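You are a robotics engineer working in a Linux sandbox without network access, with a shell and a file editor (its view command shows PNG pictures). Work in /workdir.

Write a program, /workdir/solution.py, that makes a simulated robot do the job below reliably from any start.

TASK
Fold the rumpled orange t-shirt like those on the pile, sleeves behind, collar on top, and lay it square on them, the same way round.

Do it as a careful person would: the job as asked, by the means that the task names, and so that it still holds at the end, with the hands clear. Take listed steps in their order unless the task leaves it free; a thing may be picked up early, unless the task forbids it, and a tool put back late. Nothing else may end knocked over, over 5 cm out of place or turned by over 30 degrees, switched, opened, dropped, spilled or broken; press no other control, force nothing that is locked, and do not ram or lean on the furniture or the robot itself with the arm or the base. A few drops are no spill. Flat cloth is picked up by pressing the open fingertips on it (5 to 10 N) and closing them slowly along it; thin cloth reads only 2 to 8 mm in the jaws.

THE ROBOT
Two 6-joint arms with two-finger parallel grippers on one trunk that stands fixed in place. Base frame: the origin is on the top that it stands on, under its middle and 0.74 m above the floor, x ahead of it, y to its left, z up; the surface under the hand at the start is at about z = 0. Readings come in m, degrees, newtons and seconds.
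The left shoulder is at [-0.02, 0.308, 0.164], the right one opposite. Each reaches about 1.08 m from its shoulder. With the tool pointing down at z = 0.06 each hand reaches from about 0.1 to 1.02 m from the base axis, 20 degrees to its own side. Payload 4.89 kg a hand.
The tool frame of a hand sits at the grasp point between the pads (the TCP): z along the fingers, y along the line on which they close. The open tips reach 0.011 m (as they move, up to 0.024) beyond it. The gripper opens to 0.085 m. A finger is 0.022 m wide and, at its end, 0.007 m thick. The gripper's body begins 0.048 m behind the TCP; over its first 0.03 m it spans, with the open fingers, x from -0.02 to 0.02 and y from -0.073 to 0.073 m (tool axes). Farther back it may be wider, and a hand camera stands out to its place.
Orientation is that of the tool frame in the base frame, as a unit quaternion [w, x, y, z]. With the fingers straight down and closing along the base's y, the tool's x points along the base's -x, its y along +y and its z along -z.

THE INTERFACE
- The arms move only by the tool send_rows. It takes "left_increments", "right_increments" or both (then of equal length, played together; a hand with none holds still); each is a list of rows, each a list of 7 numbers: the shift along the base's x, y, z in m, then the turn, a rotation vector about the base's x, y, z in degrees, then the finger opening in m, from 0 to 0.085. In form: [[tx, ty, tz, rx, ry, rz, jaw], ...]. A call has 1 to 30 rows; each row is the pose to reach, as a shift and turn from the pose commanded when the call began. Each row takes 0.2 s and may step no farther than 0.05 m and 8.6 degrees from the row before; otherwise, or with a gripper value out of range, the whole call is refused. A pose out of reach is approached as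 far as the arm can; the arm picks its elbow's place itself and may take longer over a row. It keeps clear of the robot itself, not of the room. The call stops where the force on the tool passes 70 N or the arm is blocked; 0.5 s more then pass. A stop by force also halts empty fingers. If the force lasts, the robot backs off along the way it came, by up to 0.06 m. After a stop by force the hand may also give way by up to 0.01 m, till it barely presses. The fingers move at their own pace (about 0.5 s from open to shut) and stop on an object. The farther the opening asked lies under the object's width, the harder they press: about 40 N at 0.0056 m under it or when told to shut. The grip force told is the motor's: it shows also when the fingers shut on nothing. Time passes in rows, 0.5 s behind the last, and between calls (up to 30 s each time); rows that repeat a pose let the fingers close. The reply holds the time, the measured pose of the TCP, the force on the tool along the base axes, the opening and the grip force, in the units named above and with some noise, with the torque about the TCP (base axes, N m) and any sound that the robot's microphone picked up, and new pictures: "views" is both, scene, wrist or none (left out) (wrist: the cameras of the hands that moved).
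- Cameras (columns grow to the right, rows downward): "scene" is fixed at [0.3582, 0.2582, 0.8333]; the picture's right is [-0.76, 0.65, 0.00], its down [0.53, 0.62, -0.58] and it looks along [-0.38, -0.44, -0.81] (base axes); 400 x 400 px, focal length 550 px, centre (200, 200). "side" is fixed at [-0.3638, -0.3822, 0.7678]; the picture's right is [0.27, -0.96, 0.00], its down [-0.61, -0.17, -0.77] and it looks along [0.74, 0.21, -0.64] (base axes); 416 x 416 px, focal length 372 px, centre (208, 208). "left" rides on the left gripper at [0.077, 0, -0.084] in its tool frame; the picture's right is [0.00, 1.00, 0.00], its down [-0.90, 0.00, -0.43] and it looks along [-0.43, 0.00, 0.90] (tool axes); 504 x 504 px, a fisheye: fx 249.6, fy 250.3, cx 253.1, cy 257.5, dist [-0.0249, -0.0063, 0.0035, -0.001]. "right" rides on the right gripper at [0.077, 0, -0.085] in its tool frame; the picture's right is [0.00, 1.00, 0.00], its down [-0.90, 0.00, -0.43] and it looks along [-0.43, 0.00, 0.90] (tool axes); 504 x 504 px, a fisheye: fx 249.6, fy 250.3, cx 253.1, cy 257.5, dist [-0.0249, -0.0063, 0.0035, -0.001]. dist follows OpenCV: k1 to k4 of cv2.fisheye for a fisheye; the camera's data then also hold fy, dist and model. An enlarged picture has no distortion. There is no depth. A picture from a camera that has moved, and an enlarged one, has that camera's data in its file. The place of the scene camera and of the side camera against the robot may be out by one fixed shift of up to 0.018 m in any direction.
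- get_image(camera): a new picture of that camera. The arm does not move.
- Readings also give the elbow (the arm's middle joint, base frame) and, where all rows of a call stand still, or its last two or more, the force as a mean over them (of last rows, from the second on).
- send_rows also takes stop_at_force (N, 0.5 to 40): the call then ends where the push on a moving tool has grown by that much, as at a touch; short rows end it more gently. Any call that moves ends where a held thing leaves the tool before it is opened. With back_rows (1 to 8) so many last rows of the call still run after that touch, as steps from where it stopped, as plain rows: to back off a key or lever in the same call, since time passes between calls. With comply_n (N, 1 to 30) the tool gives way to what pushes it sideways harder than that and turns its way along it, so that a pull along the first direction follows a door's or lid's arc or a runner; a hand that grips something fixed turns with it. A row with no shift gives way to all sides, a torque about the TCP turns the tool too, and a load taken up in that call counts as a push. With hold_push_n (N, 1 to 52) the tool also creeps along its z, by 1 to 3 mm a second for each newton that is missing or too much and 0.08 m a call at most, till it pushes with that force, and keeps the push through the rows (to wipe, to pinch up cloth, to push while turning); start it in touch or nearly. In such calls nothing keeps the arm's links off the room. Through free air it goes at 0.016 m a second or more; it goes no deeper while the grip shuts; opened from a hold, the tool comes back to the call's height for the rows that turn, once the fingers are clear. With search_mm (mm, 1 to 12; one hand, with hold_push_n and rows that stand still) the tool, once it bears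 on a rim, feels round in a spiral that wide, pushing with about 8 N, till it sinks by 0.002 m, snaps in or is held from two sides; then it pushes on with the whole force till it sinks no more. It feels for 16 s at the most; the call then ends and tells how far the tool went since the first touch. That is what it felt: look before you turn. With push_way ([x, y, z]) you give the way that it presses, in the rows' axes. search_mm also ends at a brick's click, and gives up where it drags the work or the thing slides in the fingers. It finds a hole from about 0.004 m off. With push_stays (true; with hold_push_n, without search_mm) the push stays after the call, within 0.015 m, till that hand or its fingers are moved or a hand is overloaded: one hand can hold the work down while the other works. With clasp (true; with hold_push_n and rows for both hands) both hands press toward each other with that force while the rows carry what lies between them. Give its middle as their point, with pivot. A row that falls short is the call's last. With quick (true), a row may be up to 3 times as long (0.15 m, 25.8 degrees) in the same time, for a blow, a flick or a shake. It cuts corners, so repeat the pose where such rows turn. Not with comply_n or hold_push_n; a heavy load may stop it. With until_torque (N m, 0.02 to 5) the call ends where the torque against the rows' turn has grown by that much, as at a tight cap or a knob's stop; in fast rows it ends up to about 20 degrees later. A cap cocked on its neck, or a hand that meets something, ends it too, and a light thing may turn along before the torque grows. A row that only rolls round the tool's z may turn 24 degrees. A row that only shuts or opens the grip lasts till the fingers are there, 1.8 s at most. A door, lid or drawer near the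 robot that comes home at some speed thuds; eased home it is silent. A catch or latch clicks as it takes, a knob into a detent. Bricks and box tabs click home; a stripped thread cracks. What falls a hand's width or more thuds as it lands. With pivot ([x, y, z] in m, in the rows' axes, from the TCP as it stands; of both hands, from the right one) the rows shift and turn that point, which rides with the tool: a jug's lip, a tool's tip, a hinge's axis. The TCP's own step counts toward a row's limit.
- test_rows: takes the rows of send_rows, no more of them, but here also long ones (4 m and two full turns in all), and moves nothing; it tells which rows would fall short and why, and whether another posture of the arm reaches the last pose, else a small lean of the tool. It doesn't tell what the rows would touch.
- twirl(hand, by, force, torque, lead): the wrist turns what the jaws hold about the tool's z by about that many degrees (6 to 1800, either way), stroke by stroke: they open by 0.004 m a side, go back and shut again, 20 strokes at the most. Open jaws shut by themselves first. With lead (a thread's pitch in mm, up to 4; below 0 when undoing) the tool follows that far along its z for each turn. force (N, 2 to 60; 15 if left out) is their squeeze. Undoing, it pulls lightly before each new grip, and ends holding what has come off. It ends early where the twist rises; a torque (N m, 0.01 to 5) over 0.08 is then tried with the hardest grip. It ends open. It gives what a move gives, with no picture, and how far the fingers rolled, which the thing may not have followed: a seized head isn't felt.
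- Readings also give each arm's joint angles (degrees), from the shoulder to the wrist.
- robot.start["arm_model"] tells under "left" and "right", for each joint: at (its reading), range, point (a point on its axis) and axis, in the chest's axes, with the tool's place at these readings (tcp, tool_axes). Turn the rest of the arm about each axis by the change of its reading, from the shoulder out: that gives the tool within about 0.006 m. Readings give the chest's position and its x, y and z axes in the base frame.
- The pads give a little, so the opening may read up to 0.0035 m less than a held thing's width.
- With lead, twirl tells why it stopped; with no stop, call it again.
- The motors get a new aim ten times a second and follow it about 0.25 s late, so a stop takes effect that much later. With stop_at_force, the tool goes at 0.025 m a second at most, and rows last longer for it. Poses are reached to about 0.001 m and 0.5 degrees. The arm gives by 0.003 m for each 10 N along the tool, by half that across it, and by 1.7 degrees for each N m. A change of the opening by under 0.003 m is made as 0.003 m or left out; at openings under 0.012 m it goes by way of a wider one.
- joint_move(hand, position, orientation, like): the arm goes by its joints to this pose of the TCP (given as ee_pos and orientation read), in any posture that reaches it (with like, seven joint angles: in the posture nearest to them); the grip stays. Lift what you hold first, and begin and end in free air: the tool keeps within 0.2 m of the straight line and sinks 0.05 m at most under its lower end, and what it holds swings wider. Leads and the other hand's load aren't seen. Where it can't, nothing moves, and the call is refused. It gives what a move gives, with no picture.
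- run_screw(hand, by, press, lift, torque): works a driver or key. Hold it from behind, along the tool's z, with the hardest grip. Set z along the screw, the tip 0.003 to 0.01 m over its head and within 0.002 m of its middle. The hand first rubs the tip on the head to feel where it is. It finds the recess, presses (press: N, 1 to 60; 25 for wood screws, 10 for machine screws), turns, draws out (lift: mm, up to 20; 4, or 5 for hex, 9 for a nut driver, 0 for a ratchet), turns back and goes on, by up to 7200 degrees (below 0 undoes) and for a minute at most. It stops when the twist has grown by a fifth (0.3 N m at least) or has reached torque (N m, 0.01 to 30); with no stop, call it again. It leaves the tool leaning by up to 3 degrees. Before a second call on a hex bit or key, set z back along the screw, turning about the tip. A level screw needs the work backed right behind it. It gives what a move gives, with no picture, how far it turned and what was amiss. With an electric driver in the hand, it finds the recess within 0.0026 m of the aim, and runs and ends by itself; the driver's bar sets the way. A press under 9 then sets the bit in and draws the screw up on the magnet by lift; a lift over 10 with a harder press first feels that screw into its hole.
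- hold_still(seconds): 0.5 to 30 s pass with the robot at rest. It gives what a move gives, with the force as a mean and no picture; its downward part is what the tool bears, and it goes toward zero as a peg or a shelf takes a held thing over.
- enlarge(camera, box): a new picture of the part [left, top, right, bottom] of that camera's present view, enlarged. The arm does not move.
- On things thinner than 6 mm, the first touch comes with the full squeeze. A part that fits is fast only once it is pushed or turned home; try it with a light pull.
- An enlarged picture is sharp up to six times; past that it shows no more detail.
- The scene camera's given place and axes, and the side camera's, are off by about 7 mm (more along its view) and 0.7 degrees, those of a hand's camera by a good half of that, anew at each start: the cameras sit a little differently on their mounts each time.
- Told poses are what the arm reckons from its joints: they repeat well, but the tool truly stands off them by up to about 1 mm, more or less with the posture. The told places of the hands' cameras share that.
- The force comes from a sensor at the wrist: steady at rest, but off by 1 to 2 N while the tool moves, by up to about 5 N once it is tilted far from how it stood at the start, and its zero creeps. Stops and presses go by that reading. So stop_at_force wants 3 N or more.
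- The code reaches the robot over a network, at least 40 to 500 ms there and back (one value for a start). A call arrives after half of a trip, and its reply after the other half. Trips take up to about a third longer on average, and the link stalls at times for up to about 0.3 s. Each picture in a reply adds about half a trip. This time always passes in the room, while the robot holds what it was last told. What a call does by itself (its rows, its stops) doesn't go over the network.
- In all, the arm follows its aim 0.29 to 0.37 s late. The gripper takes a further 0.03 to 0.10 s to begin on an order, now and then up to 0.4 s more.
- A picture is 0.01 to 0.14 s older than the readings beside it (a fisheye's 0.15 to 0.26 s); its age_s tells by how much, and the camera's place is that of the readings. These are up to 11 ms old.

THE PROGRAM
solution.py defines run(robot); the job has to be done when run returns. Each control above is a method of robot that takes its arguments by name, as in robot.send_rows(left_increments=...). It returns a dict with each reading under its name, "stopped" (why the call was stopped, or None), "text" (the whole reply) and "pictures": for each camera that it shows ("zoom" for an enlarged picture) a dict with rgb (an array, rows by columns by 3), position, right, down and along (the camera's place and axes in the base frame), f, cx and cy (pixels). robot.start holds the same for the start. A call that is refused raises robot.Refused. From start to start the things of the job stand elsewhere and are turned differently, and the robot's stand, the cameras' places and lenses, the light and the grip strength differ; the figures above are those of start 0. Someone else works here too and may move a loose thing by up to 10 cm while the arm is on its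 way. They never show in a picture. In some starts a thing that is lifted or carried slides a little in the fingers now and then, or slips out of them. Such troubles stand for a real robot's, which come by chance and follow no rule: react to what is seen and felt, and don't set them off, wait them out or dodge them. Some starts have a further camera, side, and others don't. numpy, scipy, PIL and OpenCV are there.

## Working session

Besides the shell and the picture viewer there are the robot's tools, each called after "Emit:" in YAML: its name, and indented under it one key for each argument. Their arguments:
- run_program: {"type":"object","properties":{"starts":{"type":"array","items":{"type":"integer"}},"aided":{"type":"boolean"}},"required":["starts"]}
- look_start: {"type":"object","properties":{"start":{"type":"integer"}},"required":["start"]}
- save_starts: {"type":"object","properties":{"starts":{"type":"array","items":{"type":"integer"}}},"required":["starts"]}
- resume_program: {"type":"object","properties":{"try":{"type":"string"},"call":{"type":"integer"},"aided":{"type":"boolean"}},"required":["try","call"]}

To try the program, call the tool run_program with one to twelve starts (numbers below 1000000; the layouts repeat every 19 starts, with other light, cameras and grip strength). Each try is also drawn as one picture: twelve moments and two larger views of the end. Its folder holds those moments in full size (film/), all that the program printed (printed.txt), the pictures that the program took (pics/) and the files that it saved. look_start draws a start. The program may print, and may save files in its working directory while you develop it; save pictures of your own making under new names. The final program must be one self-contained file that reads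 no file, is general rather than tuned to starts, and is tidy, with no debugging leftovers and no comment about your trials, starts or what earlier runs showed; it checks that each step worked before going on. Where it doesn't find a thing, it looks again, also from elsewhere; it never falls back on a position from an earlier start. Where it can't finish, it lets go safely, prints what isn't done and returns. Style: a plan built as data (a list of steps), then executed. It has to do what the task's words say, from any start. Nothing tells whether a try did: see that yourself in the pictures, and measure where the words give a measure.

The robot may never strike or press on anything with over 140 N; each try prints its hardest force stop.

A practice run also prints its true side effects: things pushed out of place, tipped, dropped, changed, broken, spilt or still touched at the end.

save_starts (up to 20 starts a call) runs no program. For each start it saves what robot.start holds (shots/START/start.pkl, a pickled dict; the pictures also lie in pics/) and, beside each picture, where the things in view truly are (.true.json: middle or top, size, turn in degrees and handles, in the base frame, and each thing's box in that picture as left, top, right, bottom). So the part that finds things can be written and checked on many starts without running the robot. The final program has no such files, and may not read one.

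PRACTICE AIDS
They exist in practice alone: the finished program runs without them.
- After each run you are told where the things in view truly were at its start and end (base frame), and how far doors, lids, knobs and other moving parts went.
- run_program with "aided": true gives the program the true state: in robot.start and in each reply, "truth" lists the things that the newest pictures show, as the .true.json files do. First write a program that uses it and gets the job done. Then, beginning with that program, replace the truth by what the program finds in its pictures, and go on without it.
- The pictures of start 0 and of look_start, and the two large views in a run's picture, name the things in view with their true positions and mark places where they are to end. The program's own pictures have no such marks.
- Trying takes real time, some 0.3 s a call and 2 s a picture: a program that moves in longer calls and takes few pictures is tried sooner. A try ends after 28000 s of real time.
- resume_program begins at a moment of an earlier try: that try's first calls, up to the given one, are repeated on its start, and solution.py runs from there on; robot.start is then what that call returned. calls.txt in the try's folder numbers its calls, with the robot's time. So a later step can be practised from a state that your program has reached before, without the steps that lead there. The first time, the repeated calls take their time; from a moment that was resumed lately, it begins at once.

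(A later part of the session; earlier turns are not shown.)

View /workdir/v/a.png

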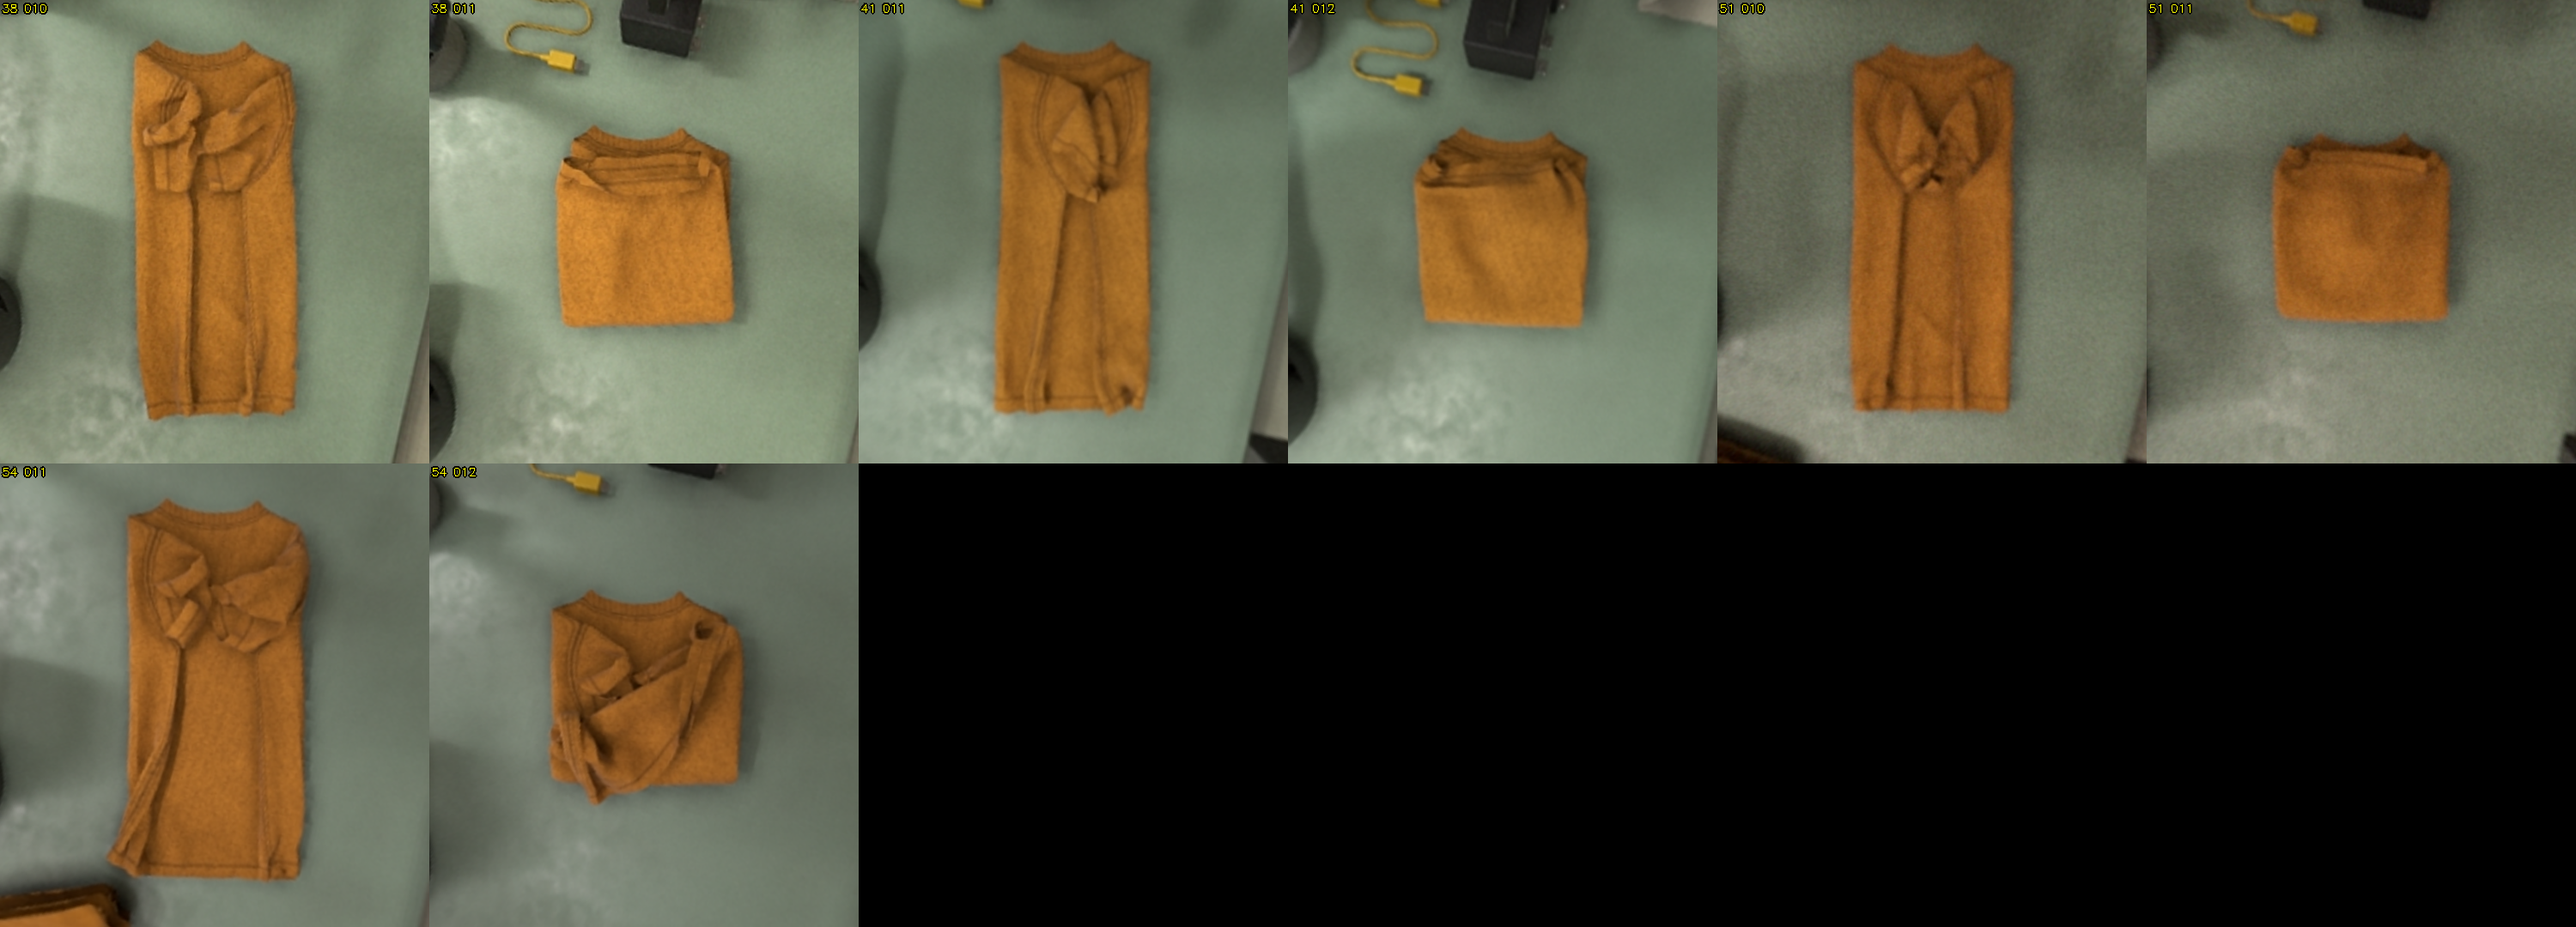

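```bash
cd /workdir && ls && wc -l src/*.py dev/*.py && cat src/a_head.py src/b_arm.py
```

```text
dev
grid.py
last.sh
mk.sh
mont.py
pics
runs
shots
show.py
solution.py
src
start0
v
    39 src/a_head.py
   101 src/b_arm.py
   268 src/c_move.py
   204 src/d_see.py
   280 src/e_job.py
    37 dev/cam.py
    13 dev/e1.py
    10 dev/e10.py
     5 dev/e11.py
    12 dev/e2.py
    25 dev/e3.py
     8 dev/e4.py
    67 dev/e5.py
    55 dev/e6.py
   109 dev/e7.py
    87 dev/e8.py
    92 dev/e9.py
    24 dev/fake.py
    41 dev/fake2.py
    27 dev/kin.py
    96 dev/lib0.py
    35 dev/t1.py
    16 dev/t2.py
    38 dev/tail.py
  1689 total
"""Fold the rumpled orange t-shirt like those on the pile and lay it square on top of them.

Lengths are in metres and angles in degrees, in the robot's base frame.
"""
from dataclasses import dataclass, field, replace
from itertools import combinations, product

import cv2
import numpy as np
from scipy import ndimage
from scipy.optimize import least_squares
from scipy.spatial.transform import Rotation

HANDS = ("left", "right")


class Setback(Exception):
    """A step did not turn out as it should."""


def unit(v):
    return np.asarray(v, float) / np.linalg.norm(v)


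def heading(v):
    return float(np.degrees(np.arctan2(v[1], v[0])))


def toward(angle):
    return np.array([np.cos(np.radians(angle)), np.sin(np.radians(angle))])


def nearest_turn(angle, reference, period=360):
    return (angle - reference + period / 2) % period - period / 2 + reference


def at(xy, z):
    return np.array([xy[0], xy[1], z], float)


# ---------------------------------------------------------------- the arms' shape

SHOULDER = np.array([0.06, -0.42, 0.164])    # of the right arm; the left one is its mirror image
UPPER_ARM, FOREARM = 0.425, 0.392
TIP = 0.0225                                 # from the TCP to the fingertips
UP = np.array([0.0, 0.0, 1.0])
LINKS = ("base", "shoulder", "upper", "elbow", "fore", "wrist1", "wrist2",
         "hand", "knuckles", "camera", "box", "fingers")
RADII = np.array([0.072, 0.062, 0.055, 0.062, 0.048, 0.052, 0.048, 0.042, 0.022, 0.03, 0.025, 0.012])
OWN_GAPS = (("base", "wrist1", 0.14), ("base", "fore", 0.145), ("base", "knuckles", 0.13),
            ("base", "fingers", 0.125), ("base", "camera", 0.128), ("upper", "knuckles", 0.115),
            ("upper", "camera", 0.10), ("upper", "hand", 0.135), ("upper", "box", 0.105),
            ("shoulder", "camera", 0.087), ("shoulder", "wrist2", 0.13), ("shoulder", "fore", 0.147),
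            ("shoulder", "knuckles", 0.097), ("shoulder", "fingers", 0.115))
MAST = np.array([[[0, 0, 0], [0, 0, 0.07]], [[-0.08, 0, 0.1], [0.04, 0, 0.1]], [[0, 0, 0.1], [-0.12, 0, 0.9]]])
MAST_RADII = np.array([0.045, 0.032, 0.025])


def attitude(yaw, lean):
    """Tool orientations: fingers down, turned by yaw, then leant toward the level vector lean (its length the angle)."""
    yaw, lean = np.atleast_1d(yaw), np.atleast_2d(lean)
    tilt = Rotation.from_rotvec(np.c_[lean[:, 1], -lean[:, 0], np.zeros(len(lean))], degrees=True)
    return tilt * Rotation.from_rotvec(np.outer(yaw, UP), degrees=True) * Rotation.from_quat([0, 1, 0, 0])


def arm_shape(hand, tips, yaws, leans):
    """The links' centre lines (poses, links, 2, 3), the room left to the joints' limits and the arm's heading."""
    mirror = np.array([1, -1 if hand == "left" else 1, 1])
    axes = attitude(yaws, leans).as_matrix()
    x, y, z = (axes[:, :, k] * mirror for k in range(3))
    tcp = tips * mirror - TIP * z
    wrist = tcp - 0.242 * z
    radius = np.linalg.norm((wrist - SHOULDER)[:, :2], axis=1)
    swing = np.arctan2(*(wrist - SHOULDER)[:, 1::-1].T) - np.arcsin(np.minimum(0.134 / radius, 1))
    ahead = np.c_[np.cos(swing), np.sin(swing), 0 * swing]
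    aside = np.cross(UP, ahead)
    bend = np.cross(z, aside)
    bend /= np.linalg.norm(bend, axis=1, keepdims=True)
    fifth = wrist - 0.1 * bend
    fourth = fifth - 0.127 * aside
    out, rise = ((fourth - SHOULDER) * ahead).sum(1), fourth[:, 2] - SHOULDER[2]
    reach = np.hypot(out, rise)
    knee = np.arccos(np.clip((reach ** 2 - UPPER_ARM ** 2 - FOREARM ** 2) / (2 * UPPER_ARM * FOREARM), -1, 1))
    lift = np.arctan2(out, rise) - np.arctan2(FOREARM * np.sin(knee), UPPER_ARM + FOREARM * np.cos(knee))
    root = SHOULDER + 0 * ahead
    elbow = root + UPPER_ARM * (np.sin(lift)[:, None] * ahead + np.cos(lift)[:, None] * UP)
    box = tcp - 0.1 * z - 0.045 * x
    lines = np.array([(root * [1, 1, 0], root), (root, root + 0.16 * aside),
                      (root + 0.138 * aside, elbow + 0.138 * aside), (elbow + 0.16 * aside, elbow - 0.01 * aside),
                      (elbow + 0.007 * aside, fourth), (fourth - 0.02 * aside, fifth), (fifth - 0.02 * bend, wrist),
                      (wrist - 0.02 * z, tcp - 0.075 * z), (tcp - 0.06 * z + 0.05 * y, tcp - 0.06 * z - 0.05 * y),
                      (tcp - 0.11 * z + 0.03 * x, tcp - 0.09 * z + 0.085 * x), (box, box),
                      (tcp - 0.075 * z, tcp + 0.012 * z)]).transpose(2, 0, 1, 3)
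    swing = np.degrees(swing) * mirror[1]
    roll = np.degrees(np.arctan2(-(x * np.cross(z, bend)).sum(1), -(x * bend).sum(1))) * mirror[1]
    roll = np.abs(nearest_turn(roll, swing - yaws))
    room = np.min([radius - 0.15, UPPER_ARM + FOREARM - 0.004 - reach, reach - 0.12, (172 - roll) / 400], axis=0)
    return lines * mirror, room, swing


def gap(one, other):
    """The distance between line segments (..., 2, 3)."""
    u, v = one[..., 1, :] - one[..., 0, :], other[..., 1, :] - other[..., 0, :]
    w = one[..., 0, :] - other[..., 0, :]
    uu, uv, vv, uw, vw = (np.einsum("...k,...k", a, b) for a, b in ((u, u), (u, v), (v, v), (u, w), (v, w)))
    s = np.clip((uv * vw - vv * uw) / (uu * vv - uv * uv + 1e-12), 0, 1)
    t = np.clip((uv * s + vw) / (vv + 1e-12), 0, 1)
    s = np.clip((uv * t - uw) / (uu + 1e-12), 0, 1)
    apart = w + s[..., None] * u - t[..., None] * v
    return np.sqrt(np.einsum("...k,...k", apart, apart))


@dataclass
class Room:
    """What the arms must keep off: the wall ahead, and boxes (middle, heading, half sizes) on the table."""
    wall: float = np.inf
    boxes: dict = field(default_factory=dict)

    def clearance(self, hand, tips, yaws, leans, other):
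        """How much room each pose leaves; other holds the other arm's lines at each pose."""
        lines, room, _ = arm_shape(hand, tips, yaws, leans)
        first, second = ([LINKS.index(pair[k]) for pair in OWN_GAPS] for k in range(2))
        margins = [room, (gap(lines[:, first], lines[:, second]) - [pair[2] for pair in OWN_GAPS]).min(1)]
        outer = LINKS.index("fore")
        margins.append((gap(lines[:, outer:, None], MAST) - RADII[outer:, None] - MAST_RADII).min((1, 2)) - 0.015)
        few = slice(None, None, 1 + len(lines) // 120)
        spare = gap(lines[few, :, None], other[few, None]).min(0) - RADII[:, None] - RADII
        mine, theirs = np.nonzero(spare < max(0.2, spare.min() + 0.01))
        margins.append((gap(lines[:, mine], other[:, theirs]) - RADII[mine] - RADII[theirs]).min(1) - 0.015)
        margins.append((self.wall - lines[..., 0].max(2) - RADII).min(1) - 0.012)
        margins.append((lines[:, outer:-1, :, 2].min(2) - RADII[outer:-1]).min(1) - 0.005)
        ends = lines[:, outer:-1]
        for middle, turn, half in self.boxes.values():
            shift = ends[..., :2] - middle
            beyond = np.stack([np.abs(shift @ toward(turn)), np.abs(shift @ toward(turn + 90)), ends[..., 2]], -1) - half
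            distance = np.linalg.norm(np.maximum(beyond, 0), axis=-1) + np.minimum(beyond.max(-1), 0)
            margins.append((distance.min(2) - RADII[outer:-1]).min(1) - 0.005)
        self.margins = margins  # DEV
        return np.min(margins, axis=0)
```

```bash
cd /workdir && cat src/c_move.py
```

```text
# ---------------------------------------------------------------- moving

ROW_TIME, ROW_TURN, ROWS_A_CALL = 0.2, 8.0, 30
SPEED = 0.22
NODE_SPACING = 0.08
LEANS = np.array([(a, b) for a in range(-48, 49, 8) for b in range(-48, 49, 8) if np.hypot(a, b) <= 51], float)
PINCH_OPENING, PINCH_FORCE, HOVER = 0.04, 6.0, 0.07
PUSH_OPENING, FINGER_HALF = 0.055, 0.011
WIDE_OPEN, THINNEST_CLOTH = 0.085, 0.001


@dataclass
class Way:
    """A pose on a hand's way. Where yaw or jaw is None it stays as it is; where lean is None it is planned."""
    tip: np.ndarray
    yaw: float = None
    lean: np.ndarray = None
    jaw: float = None
    liked: tuple = (0.0, 0.0)
    speed: float = SPEED


@dataclass
class Pinch:
    """Where to take the cloth: the jaws close along the heading across, give or take slack.

    later holds the ways that the hand will go with the cloth, their yaw counted from that of the pinch.
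    """
    spot: np.ndarray
    across: float
    slack: float = 20
    height: float = 0.004
    later: list = ()
    liked: tuple = (0.0, 0.0)
    opening: float = PINCH_OPENING


class Arms:
    """Moves both arms, leaning the tools so that the links keep clear of each other and of the room."""

    def __init__(self, robot):
        self.robot = robot
        self.reading = robot.start
        self.room = Room()
        self.jaw = {hand: min(WIDE_OPEN, robot.start[hand + "_width"]) for hand in HANDS}
        self.holding = {}

    def rotation(self, hand):
        w, x, y, z = self.reading[hand + "_orientation"]
        return Rotation.from_quat([x, y, z, w])

    def pose(self, hand):
        rotation = self.rotation(hand)
        fingers = rotation.apply(UP)
        lean = fingers[:2] / max(np.hypot(*fingers[:2]), 1e-9) * np.degrees(np.arccos(min(1.0, -fingers[2])))
        yaw = heading((attitude(0, lean)[0] * attitude(0, [0, 0])[0].inv()).inv().apply(rotation.apply([-1, 0, 0])))
        tip = np.array(self.reading[hand + "_ee_pos"]) + TIP * fingers
        swing = arm_shape(hand, tip[None], [yaw], [lean])[2][0]
        return Way(tip, nearest_turn(yaw, swing), lean, self.jaw[hand])

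    def tip(self, hand):
        return self.pose(hand).tip

    def nodes(self, ways, starts):
        """Cuts the hands' ways into equally many short legs."""
        nodes = {hand: [starts[hand]] for hand in HANDS}
        for k in range(max(len(way) for way in ways.values())):
            goals = {}
            for hand in HANDS:
                last = nodes[hand][-1]
                goal = ways[hand][k] if k < len(ways.get(hand, ())) else last
                goals[hand] = replace(goal, yaw=last.yaw if goal.yaw is None else goal.yaw,
                                      jaw=last.jaw if goal.jaw is None else goal.jaw)
            lasts = {hand: nodes[hand][-1] for hand in HANDS}
            legs = max(1, *(int(np.ceil(max(np.linalg.norm(goals[h].tip - lasts[h].tip) / NODE_SPACING,
                                            abs(goals[h].yaw - lasts[h].yaw) / 35))) for h in HANDS))
            for hand in HANDS:
                last, goal = lasts[hand], goals[hand]
                for share in np.arange(1, legs + 1) / legs:
                    nodes[hand].append(replace(goal, tip=last.tip + share * (goal.tip - last.tip),
                                               yaw=last.yaw + share * (goal.yaw - last.yaw),
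                                               jaw=last.jaw + share * (goal.jaw - last.jaw),
                                               lean=goal.lean if share == 1 or goal.lean is last.lean else None))
        return nodes

    def best_leans(self, hand, nodes, others):
        """The smoothest leans that keep the hand's nodes clear, with their cost and the least clearance."""
        choices = [LEANS if node.lean is None else np.atleast_2d(node.lean) for node in nodes]
        which = np.repeat(np.arange(len(nodes)), [len(choice) for choice in choices])
        leans = np.vstack(choices)
        other = arm_shape(HANDS[hand == "left"], np.array([n.tip for n in others]), np.array([n.yaw for n in others]),
                          np.array([n.liked if n.lean is None else np.atleast_2d(n.lean)[0] for n in others]))[0]
        margin = self.room.clearance(hand, np.array([n.tip for n in nodes])[which],
                                     np.array([n.yaw for n in nodes])[which], leans, other[which])
        cost = (((leans - np.array([n.liked for n in nodes])[which]) / 20) ** 2).sum(1) \
            + (np.maximum(0.02 - margin, 0) / 0.008) ** 2 + (np.maximum(-margin, 0) / 0.002) ** 2
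        total, back = cost[which == 0], []
        for k in range(1, len(nodes)):
            step = total[:, None] + (((choices[k - 1][:, None] - choices[k]) / 12) ** 2).sum(2)
            back.append(step.argmin(0))
            total = step.min(0) + cost[which == k]
        picks = [total.argmin()]
        for pointers in reversed(back):
            picks.insert(0, pointers[picks[0]])
        planned = [replace(node, lean=choice[pick]) for node, choice, pick in zip(nodes, choices, picks)]
        return planned, total.min(), min(margin[which == k][pick] for k, pick in enumerate(picks))

    def plan(self, ways, starts=None):
        nodes = self.nodes(ways, starts or {hand: self.pose(hand) for hand in HANDS})
        planned, least = dict(nodes), {}
        for hand in list(ways) * len(ways):
            if least.get(hand, -1) < 0.005:
                planned[hand], _, least[hand] = self.best_leans(hand, nodes[hand], planned[HANDS[hand == "left"]])
        return {hand: planned[hand] for hand in ways}, min(least.values())

    def move(self, ways, **options):
        """Takes the hands along their ways together."""
        planned, least = self.plan(ways)
        if least < -0.02:
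            raise Setback("there is no clear way for the arms")
        times = [0.0]
        for k in range(1, len(next(iter(planned.values())))):
            legs = [(nodes[k - 1], nodes[k]) for nodes in planned.values()]
            turns = [np.hypot(b.yaw - a.yaw, np.linalg.norm(b.lean - a.lean)) * 1.05 for a, b in legs]
            lengths = [(np.linalg.norm(b.tip - a.tip) + TIP * np.radians(np.linalg.norm(b.lean - a.lean))) / b.speed
                       for a, b in legs]
            times.append(times[-1] + max(0.1, *lengths, max(turns) / ROW_TURN * ROW_TIME))
        moments = np.linspace(0, times[-1], int(np.ceil(times[-1] / ROW_TIME - 1e-6)) + 1)[1:]
        rows = {}
        for hand, nodes in planned.items():
            table = np.array([[*n.tip, n.yaw, *n.lean, n.jaw] for n in nodes])
            rows[hand] = np.stack([np.interp(moments, times, column) for column in table.T], 1)
        return self.play(rows, **options)

    def play(self, rows, **options):
        """Sends rows of tip, yaw, lean and jaw, and checks that the hands got there and still hold their cloth."""
        origin = {hand: (np.array(self.reading[hand + "_ee_pos"]), self.rotation(hand)) for hand in rows}
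        for first in range(0, len(next(iter(rows.values()))), ROWS_A_CALL):
            increments = {}
            for hand, table in rows.items():
                part = table[first:first + ROWS_A_CALL]
                turns = attitude(part[:, 3], part[:, 4:6])
                places = part[:, :3] - TIP * turns.apply(UP)
                increments[hand + "_increments"] = np.c_[places - origin[hand][0],
                                                         (turns * origin[hand][1].inv()).as_rotvec(degrees=True),
                                                         np.clip(part[:, 6], 0, WIDE_OPEN)].tolist()
                origin[hand], self.jaw[hand] = (places[-1], turns[-1]), part[-1, 6]
            self.reading = self.robot.send_rows(views="none", **increments, **options)
            short = max(np.linalg.norm(origin[hand][0] - self.reading[hand + "_ee_pos"]) for hand in rows)
            if short > 0.012 and not options:
                raise Setback("an arm stopped short: " + str(self.reading["stopped"] or "out of reach"))
        return self.reading

    def on_the_spot(self, hands, lifts, jaw=None):
        """Rows that only lift the hands from where they are."""
        poses = {hand: self.pose(hand) for hand in hands}
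        return {hand: np.array([[*pose.tip + lift * UP, pose.yaw, *pose.lean, pose.jaw if jaw is None else jaw]
                                for lift in lifts]) for hand, pose in poses.items()}

    def free_way(self, hand, goal):
        """A way through the air to the goal: up, round the arm's own base, and down."""
        start = self.pose(hand)
        base = SHOULDER[:2] * [1, -1 if hand == "left" else 1]
        a, b = start.tip[:2] - base, goal.tip[:2] - base
        if np.linalg.norm(a - b) < 0.02:
            return [goal]
        floor = 0.14 if np.linalg.norm(a - b) > 0.1 else min(start.tip[2], goal.tip[2]) + 0.04
        ways = []
        for share in (0.1, 0.5, 0.9):
            spot = a + share * (b - a)
            spot *= max(1, min(0.27, max(np.linalg.norm(a), np.linalg.norm(b)) + 0.05 * (share == 0.5)) / np.linalg.norm(spot)) \
                if share == 0.5 else 1
            ways.append(Way(at(base + spot, max(floor, start.tip[2] + share * (goal.tip[2] - start.tip[2]))),
                            start.yaw + share * (goal.yaw - start.yaw), jaw=goal.jaw, liked=goal.liked, speed=0.24))
        return ways + [goal]

    def travel(self, goals):
        """Brings empty hands to their goals, together where that is safe, else one after the other."""
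        ways = {hand: self.free_way(hand, goal) for hand, goal in goals.items()}
        if len(ways) == 1 or self.plan(ways)[1] > -0.003:
            return self.move(ways)
        for hand in sorted(ways, key=lambda h: -self.plan({h: ways[h]})[1]):
            self.move({hand: ways[hand]})

    def choose_pinches(self, pinches):
        """For each pinch the pose that suits it and the ways after it best."""
        starts = {hand: self.pose(hand) for hand in HANDS}
        for hand, pinch in pinches.items():
            starts[hand] = Way(at(pinch.spot, pinch.height), pinch.across - 90, np.array(pinch.liked), 0.0)
        chosen = {}
        for hand, pinch in pinches.items():
            swing = arm_shape(hand, starts[hand].tip[None], [0.0], [[0, 0]])[2][0]
            options = []
            for off in np.linspace(-pinch.slack, pinch.slack, 2 * int(pinch.slack // 25) + 3):
                for flip in (-90, 90):
                    yaw = nearest_turn(pinch.across + flip + off, swing)
                    first = replace(starts[hand], yaw=yaw, liked=pinch.liked,
                                    lean=np.outer(np.arange(-32, 33, 8), toward(yaw)))
                    ways = {h: [replace(way, yaw=(yaw if h == hand else starts[h].yaw) + (way.yaw or 0))
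                                for way in p.later] or [first if h == hand else starts[h]] for h, p in pinches.items()}
                    nodes = self.nodes(ways, {**starts, hand: first})
                    keep = np.unique(np.linspace(0, len(nodes[hand]) - 1, 6).round().astype(int))
                    planned, cost, _ = self.best_leans(hand, *([nodes[h][k] for k in keep]
                                                               for h in (hand, HANDS[hand == "left"])))
                    effort = abs(yaw - self.pose(hand).yaw) / 120 + 2 * (off / max(pinch.slack, 1)) ** 2
                    options.append((cost + effort, planned[0]))
            starts[hand] = chosen[hand] = min(options, key=lambda option: option[0])[1]
        return chosen

    def pinch(self, pinches):
        """Presses the open fingertips on the cloth and closes them."""
        poses = self.choose_pinches(pinches)
        ways = {}
        for hand, pose in poses.items():
            low = replace(pose, tip=pose.tip + 0.004 * UP, jaw=pinches[hand].opening, speed=0.15)
            hover = replace(low, tip=pose.tip + HOVER * UP, lean=None, liked=tuple(pose.lean), speed=SPEED)
            ways[hand] = self.free_way(hand, hover) + [low]
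        if len(ways) == 1 or self.plan(ways)[1] > -0.003:
            self.move(ways)
        else:
            for hand in sorted(ways, key=lambda h: -self.plan({h: ways[h]})[1]):
                self.move({hand: ways[hand]})
        self.play(self.on_the_spot(poses, [0, 0, 0]), hold_push_n=PINCH_FORCE, push_way=[0, 0, -1])
        self.play(self.on_the_spot(poses, [0.0005], jaw=0.0))
        self.holding.update({hand: pose.yaw for hand, pose in poses.items()})
        self.check_grips()

    def check_grips(self):
        for hand in self.holding:
            if self.reading[hand + "_width"] < THINNEST_CLOTH:
                raise Setback(f"the {hand} hand holds no cloth")

    def carry(self, ways):
        """Moves hands that hold cloth; the ways' yaws count from those of the pinches."""
        self.move({hand: [replace(w, yaw=None if w.yaw is None else self.holding[hand] + w.yaw) for w in way]
                   for hand, way in ways.items()})
        self.check_grips()

    def let_go(self, opening=PINCH_OPENING, sweep=(0.0, 0.0)):
        """Opens the jaws and draws them off the cloth, first along the level sweep and then up."""
        hands, self.holding = list(self.holding), {}
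        self.play(self.on_the_spot(hands, [0.0005], jaw=opening))
        poses = {hand: self.pose(hand) for hand in hands}
        self.move({hand: [Way(pose.tip + at(0.7 * np.array(sweep), 0.012), liked=tuple(pose.lean), speed=0.12),
                          Way(pose.tip + at(sweep, 0.07), liked=tuple(pose.lean / 2))] for hand, pose in poses.items()})

    def slide(self, hand, touch, facing, shift):
        """Pushes a thing by the shift with both open fingertips, low on its side at touch, leaning so that they go first."""
        ahead, other = toward(facing), self.pose(HANDS[hand == "left"])
        touch = touch - FINGER_HALF * ahead
        track = np.linspace(touch - 0.025 * ahead, touch + shift, 12)
        others = np.repeat(arm_shape(HANDS[hand == "left"], other.tip[None], [other.yaw], [other.lean])[0], len(track), 0)
        swing = arm_shape(hand, at(track[6], 0)[None], [0.0], [[0, 0]])[2][0]
        options = []
        for flip, forward, aside in product((0, 180), (8, 14, 22), (0, -6, 6, -12, 12)):
            yaw, lean = nearest_turn(facing + flip, swing), forward * ahead + aside * toward(facing + 90)
            height = np.radians(FINGER_HALF * forward + (PUSH_OPENING / 2 + 0.007) * abs(aside))
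            margin = self.room.clearance(hand, np.c_[track, np.full(len(track), height)], np.full(len(track), yaw),
                                         np.tile(lean, (len(track), 1)), others).min()
            cost = (max(0.012 - margin, 0) / 0.004) ** 2 + (aside / 10) ** 2 + ((forward - 14) / 10) ** 2
            options.append((cost + abs(yaw - self.pose(hand).yaw) / 240, yaw, lean, height))
        _, yaw, lean, height = min(options, key=lambda option: option[0])
        back = track[-1] - 0.025 * ahead
        ways = [Way(at(spot, z), yaw, lean, PUSH_OPENING, speed=speed) for spot, z, speed in (
            (track[0], 0.115, SPEED), (track[0], height, 0.18), (touch, height, 0.08), (track[-1], height, 0.11),
            (back, height + 0.005, 0.1), (back, 0.115, SPEED))]
        self.move({hand: self.free_way(hand, ways[0]) + ways[1:]})
```

```bash
cd /workdir && cat src/d_see.py
```

```text
# ---------------------------------------------------------------- seeing

CELL = 0.002
GRID = np.stack(np.meshgrid(np.arange(-0.14, 0.8, CELL), np.arange(-1.05, 0.3, CELL), indexing="ij"), -1)
CLOTH_HEIGHT, PILE_HEIGHT = 0.005, 0.062
HALF_BODY, SHIRT_LENGTH = 0.161, 0.42
NECKLINE = np.array([(0.0, -0.016), (0.025, -0.013), (0.043, -0.006), (0.054, -0.001), (0.064, -0.011), (0.085, -0.022)])


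def pixels(picture, points):
    """Where points of the room lie in a picture."""
    x, y, z = ((points - np.asarray(picture["position"])) @ np.asarray(picture[axis]) for axis in ("right", "down", "along"))
    angle = np.arctan2(np.hypot(x, y), z)
    if picture.get("model") == "fisheye":
        radius = angle * np.polyval([*picture["dist"][::-1], 1], angle ** 2)
    else:
        radius = np.tan(np.minimum(angle, 1.2))
    scale = np.where(angle < 1.2, radius, 100) / np.maximum(np.hypot(x, y), 1e-9)
    return np.stack([picture["cx"] + picture["f"] * scale * x, picture["cy"] + picture.get("fy", picture["f"]) * scale * y], -1)


def disc(radius):
    cells = int(round(radius / CELL))
    return cv2.getStructuringElement(cv2.MORPH_ELLIPSE, (2 * cells + 1, 2 * cells + 1))


def grown(mask, radius):
    """The mask widened by the radius, or narrowed where that is negative."""
    return (cv2.dilate if radius > 0 else cv2.erode)(mask.astype(np.uint8), disc(abs(radius))) > 0


def sample(image, points):
    cells = (np.asarray(points) - GRID[0, 0]) / CELL
    return ndimage.map_coordinates(image, np.moveaxis(np.atleast_2d(cells), -1, 0), order=1, mode="nearest")


@dataclass
class Frame:
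    """A place and a direction on the table: v runs along the direction, u to its right."""
    origin: np.ndarray
    turn: float

    @property
    def axes(self):
        return np.array([toward(self.turn - 90), toward(self.turn)])

    def world(self, uv):
        return self.origin + np.asarray(uv, float) @ self.axes

    def local(self, xy):
        return (np.asarray(xy) - self.origin) @ self.axes.T


@dataclass
class Slab(Frame):
    """A rectangle about its middle, with its width and length."""
    size: np.ndarray = None


class TopView:
    """A picture laid flat on a level at the given height."""

    def __init__(self, picture, height):
        self.camera, self.height = np.asarray(picture["position"]), height
        places = pixels(picture, np.dstack([GRID, np.full(GRID.shape[:2], height)])).astype(np.float32)
        self.rgb = cv2.remap(picture["rgb"].astype(np.float32), places, None, cv2.INTER_LINEAR)
        smooth = cv2.GaussianBlur(self.rgb, (0, 0), 0.7)
        self.light = smooth.sum(2) + 1
        red, green, blue = np.moveaxis(smooth, 2, 0) / self.light
        self.redness = red - green
        self.purple = (blue - green > 0.04) & (self.redness > 0.04) & (self.light > 90)
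        hue = np.degrees(np.arctan2(np.sqrt(3) * (green - blue), 2 * red - green - blue))
        vivid = (red - blue > 0.27) & (hue > 10) & (hue < 45) & (self.light > 70)
        self.orange = np.zeros_like(vivid)
        if vivid.any():
            core = grown(grown(vivid & (hue < np.median(hue[vivid]) + 7), -0.004), 0.01)
            self.orange = core & (self.redness > 0.42 * np.median(self.redness[vivid])) & (self.light > 30)

    def shade(self, slab, top):
        """The cells that a block on the table hides from the camera."""
        corners = slab.world(np.array([(-1, -1), (-1, 1), (1, 1), (1, -1)]) * (slab.size / 2 + 0.02))
        cast = [self.camera[:2] + (corners - self.camera[:2]) * (self.camera[2] - self.height) / (self.camera[2] - z)
                for z in (0, top)]
        hull = cv2.convexHull(((np.vstack(cast) - GRID[0, 0]) / CELL)[:, ::-1].round().astype(np.int32))
        return cv2.fillConvexPoly(np.zeros(GRID.shape[:2], np.uint8), hull, 1) > 0

    def patches(self, pile=None):
        """The orange things in view, the largest first, leaving out the pile."""
        mask = self.orange if pile is None else self.orange & ~self.shade(pile, PILE_HEIGHT)
        labels, count = ndimage.label(ndimage.binary_fill_holes(mask | self.purple & grown(mask, 0.008)))
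        areas = np.bincount(labels.ravel())[1:] * CELL ** 2
        return [Patch(self, labels == k + 1) for k in np.argsort(-areas) if areas[k] > 0.008]

    def wall(self):
        """How far ahead the table ends at the wall, or None."""
        rows = GRID[:, 0, 0] > 0.4
        lit = np.where(self.light > 90, self.redness, np.nan)[rows][:, (GRID[0, :, 1] > -0.85) & (GRID[0, :, 1] < -0.1)]
        profile = np.ma.median(np.ma.masked_invalid(lit), axis=1).filled(0)
        rise = ndimage.gaussian_filter1d(profile, 1.5, order=1) / CELL
        return GRID[rows, 0, 0][rise.argmax()] if rise.max() > 1 else None

    def clear_until(self, near, far):
        """How far to the left the table is bare, or bears only the shirt, in a band of distances ahead."""
        band = (GRID[..., 0] > near) & (GRID[..., 0] < far)
        table = band & (np.abs(GRID[..., 1] + 0.15) < 0.15) & ~self.orange
        light, greyish = self.light / np.median(self.light[table]), self.redness > np.median(self.redness[table]) + 0.02
        thing = ((light < 0.53) | greyish & (light > 0.75)) & ~grown(ndimage.binary_fill_holes(self.orange), 0.025)
        taken = grown(band & thing & (GRID[..., 1] > -0.15), -0.006)
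        return GRID[taken, 1].min() - 0.006 if taken.any() else GRID[0, -1, 1]


class Patch:
    """One orange thing in a top view."""

    def __init__(self, view, mask):
        self.view, self.mask = view, mask
        self.points = GRID[mask]
        self.area, self.middle = len(self.points) * CELL ** 2, self.points.mean(0)
        inside, outside = ndimage.distance_transform_edt(mask), ndimage.distance_transform_edt(~mask)
        self.depth = ndimage.gaussian_filter((inside - outside + 0.5 - mask) * CELL, 0.8)
        contour = max(cv2.findContours(mask.astype(np.uint8), cv2.RETR_EXTERNAL, cv2.CHAIN_APPROX_NONE)[0], key=len)
        self.outline = GRID[contour[:, 0, 1], contour[:, 0, 0]]
        self.whole = (sample(ndimage.minimum_filter(view.light, 7), self.outline) < 20).mean() < 0.03
        self.printed = GRID[view.purple & mask]
        self.face_up = len(self.printed) * CELL ** 2 > 5e-5

    def corners(self, reach=0.04):
        """The outline's corners as (place, angle, outward heading), the sharpest first."""
        kernel = disc(reach) / disc(reach).sum()
        angles = 360 * sample(cv2.filter2D(self.mask.astype(np.float32), -1, kernel), self.outline)
        found = []
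        for k in np.argsort(angles):
            place = self.outline[k]
            if angles[k] < 150 and all(np.linalg.norm(place - other[0]) > reach for other in found):
                near = self.points[np.linalg.norm(self.points - place, axis=1) < reach]
                found.append((place, angles[k], heading(place - near.mean(0))))
        return found

    def slab(self, turn=None):
        """The rectangle that the patch fills, turned its long way or about as given, and how well it fills it."""
        def bounds(angle):
            return np.percentile(Frame(self.middle, angle).local(self.points[::3]), [0.7, 99.3], axis=0)
        angles = np.arange(0, 90.0) if turn is None else turn + np.arange(-25, 25, 0.5)
        areas = ndimage.gaussian_filter1d([np.ptp(bounds(angle), axis=0).prod() for angle in angles], 2, mode="nearest")
        best = angles[areas.argmin()]
        if turn is None and np.diff(np.ptp(bounds(best), axis=0))[0] < 0:
            best += 90
        frame, ends = Frame(self.middle, best), bounds(best)
        size = np.ptp(ends, axis=0) + 0.005
        return Slab(frame.world(ends.mean(0)), best, size), self.area / size.prod()

    def folded(self):
        """As a folded shirt, turned toward its collar: the print lies nearer the fold. None if it is no such thing."""
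        slab, fill = self.slab()
        if fill < 0.87 or not self.face_up or not 1.1 < slab.size[1] / slab.size[0] < 1.45:
            return None
        return replace(slab, turn=nearest_turn(slab.turn + 180 * (slab.local(self.printed.mean(0))[1] > 0), 0))

    def outermost(self, frame, side, low, high):
        """The outermost point on one side of the frame's axis between two lengths along it."""
        uv = frame.local(self.outline)
        uv = uv[(uv[:, 1] >= low) & (uv[:, 1] <= high)]
        if not len(uv):
            raise Setback("the shirt is not where it should be")
        return uv[side * uv[:, 0] > (side * uv[:, 0]).max() - 0.004].mean(0) + [side * 0.002, 0]

    def hem(self, guess=None):
        """Two neighbouring corners with a straight edge of a hem's length between them, as a Slab pointing up the shirt."""
        options = []
        for (a, angle_a, _), (b, angle_b, _) in combinations(self.corners(0.03), 2):
            width = np.linalg.norm(a - b)
            frame = Slab((a + b) / 2, heading(b - a) + 90, np.array([width, 0]))
            if frame.local(self.middle)[1] < 0:
                frame.turn += 180
            crooked = np.abs(sample(self.depth, np.linspace(a, b, 20))).mean()
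            body = sample(self.depth, frame.world([(u * width, v) for u in (-0.4, 0, 0.4) for v in (0.03, 0.07)])).min()
            if 0.24 < width < 0.35 and crooked < 0.012 and body > 0:
                doubt = crooked / 0.004 + abs(width - 0.31) / 0.03 + (abs(angle_a - 95) + abs(angle_b - 95)) / 30
                options.append((doubt + (0 if guess is None else abs(nearest_turn(frame.turn, guess) - guess) / 20), frame))
        return min(options, key=lambda option: option[0])[1] if options else None

    def neck(self, guess):
        """Fits the neckline to the outline near the guess: the place between its two points, and the misfit."""
        us = np.linspace(-0.075, 0.075, 51)
        line = np.c_[us, np.interp(np.abs(us), *NECKLINE.T)]
        top = guess.local(self.outline)[:, 1].max()

        def misses(x):
            return np.r_[sample(self.depth, Frame(x[:2], x[2]).world(line)), (x[2] - guess.turn) / 4000]

        fits = [least_squares(misses, [*guess.world([shift, top]), guess.turn], x_scale=[1, 1, 500], loss="soft_l1", f_scale=0.002)
                for shift in np.arange(-0.04, 0.05, 0.02)]
        best = min(fits, key=lambda fit: fit.cost)
        return best.x[:2], np.abs(best.fun).mean()

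    def reach(self, frame, axis, sign, low, high):
        """How far the outline lies along one of the frame's axes, in the mean over a band of the other."""
        uv = frame.local(self.outline)
        band = uv[(uv[:, 1 - axis] >= low) & (uv[:, 1 - axis] <= high), axis]
        if not len(band):
            raise Setback("the shirt is not where it should be")
        return np.median(band[sign * band > sign * (band.max() + band.min()) / 2 - 1e-6]) + sign * CELL / 2
```

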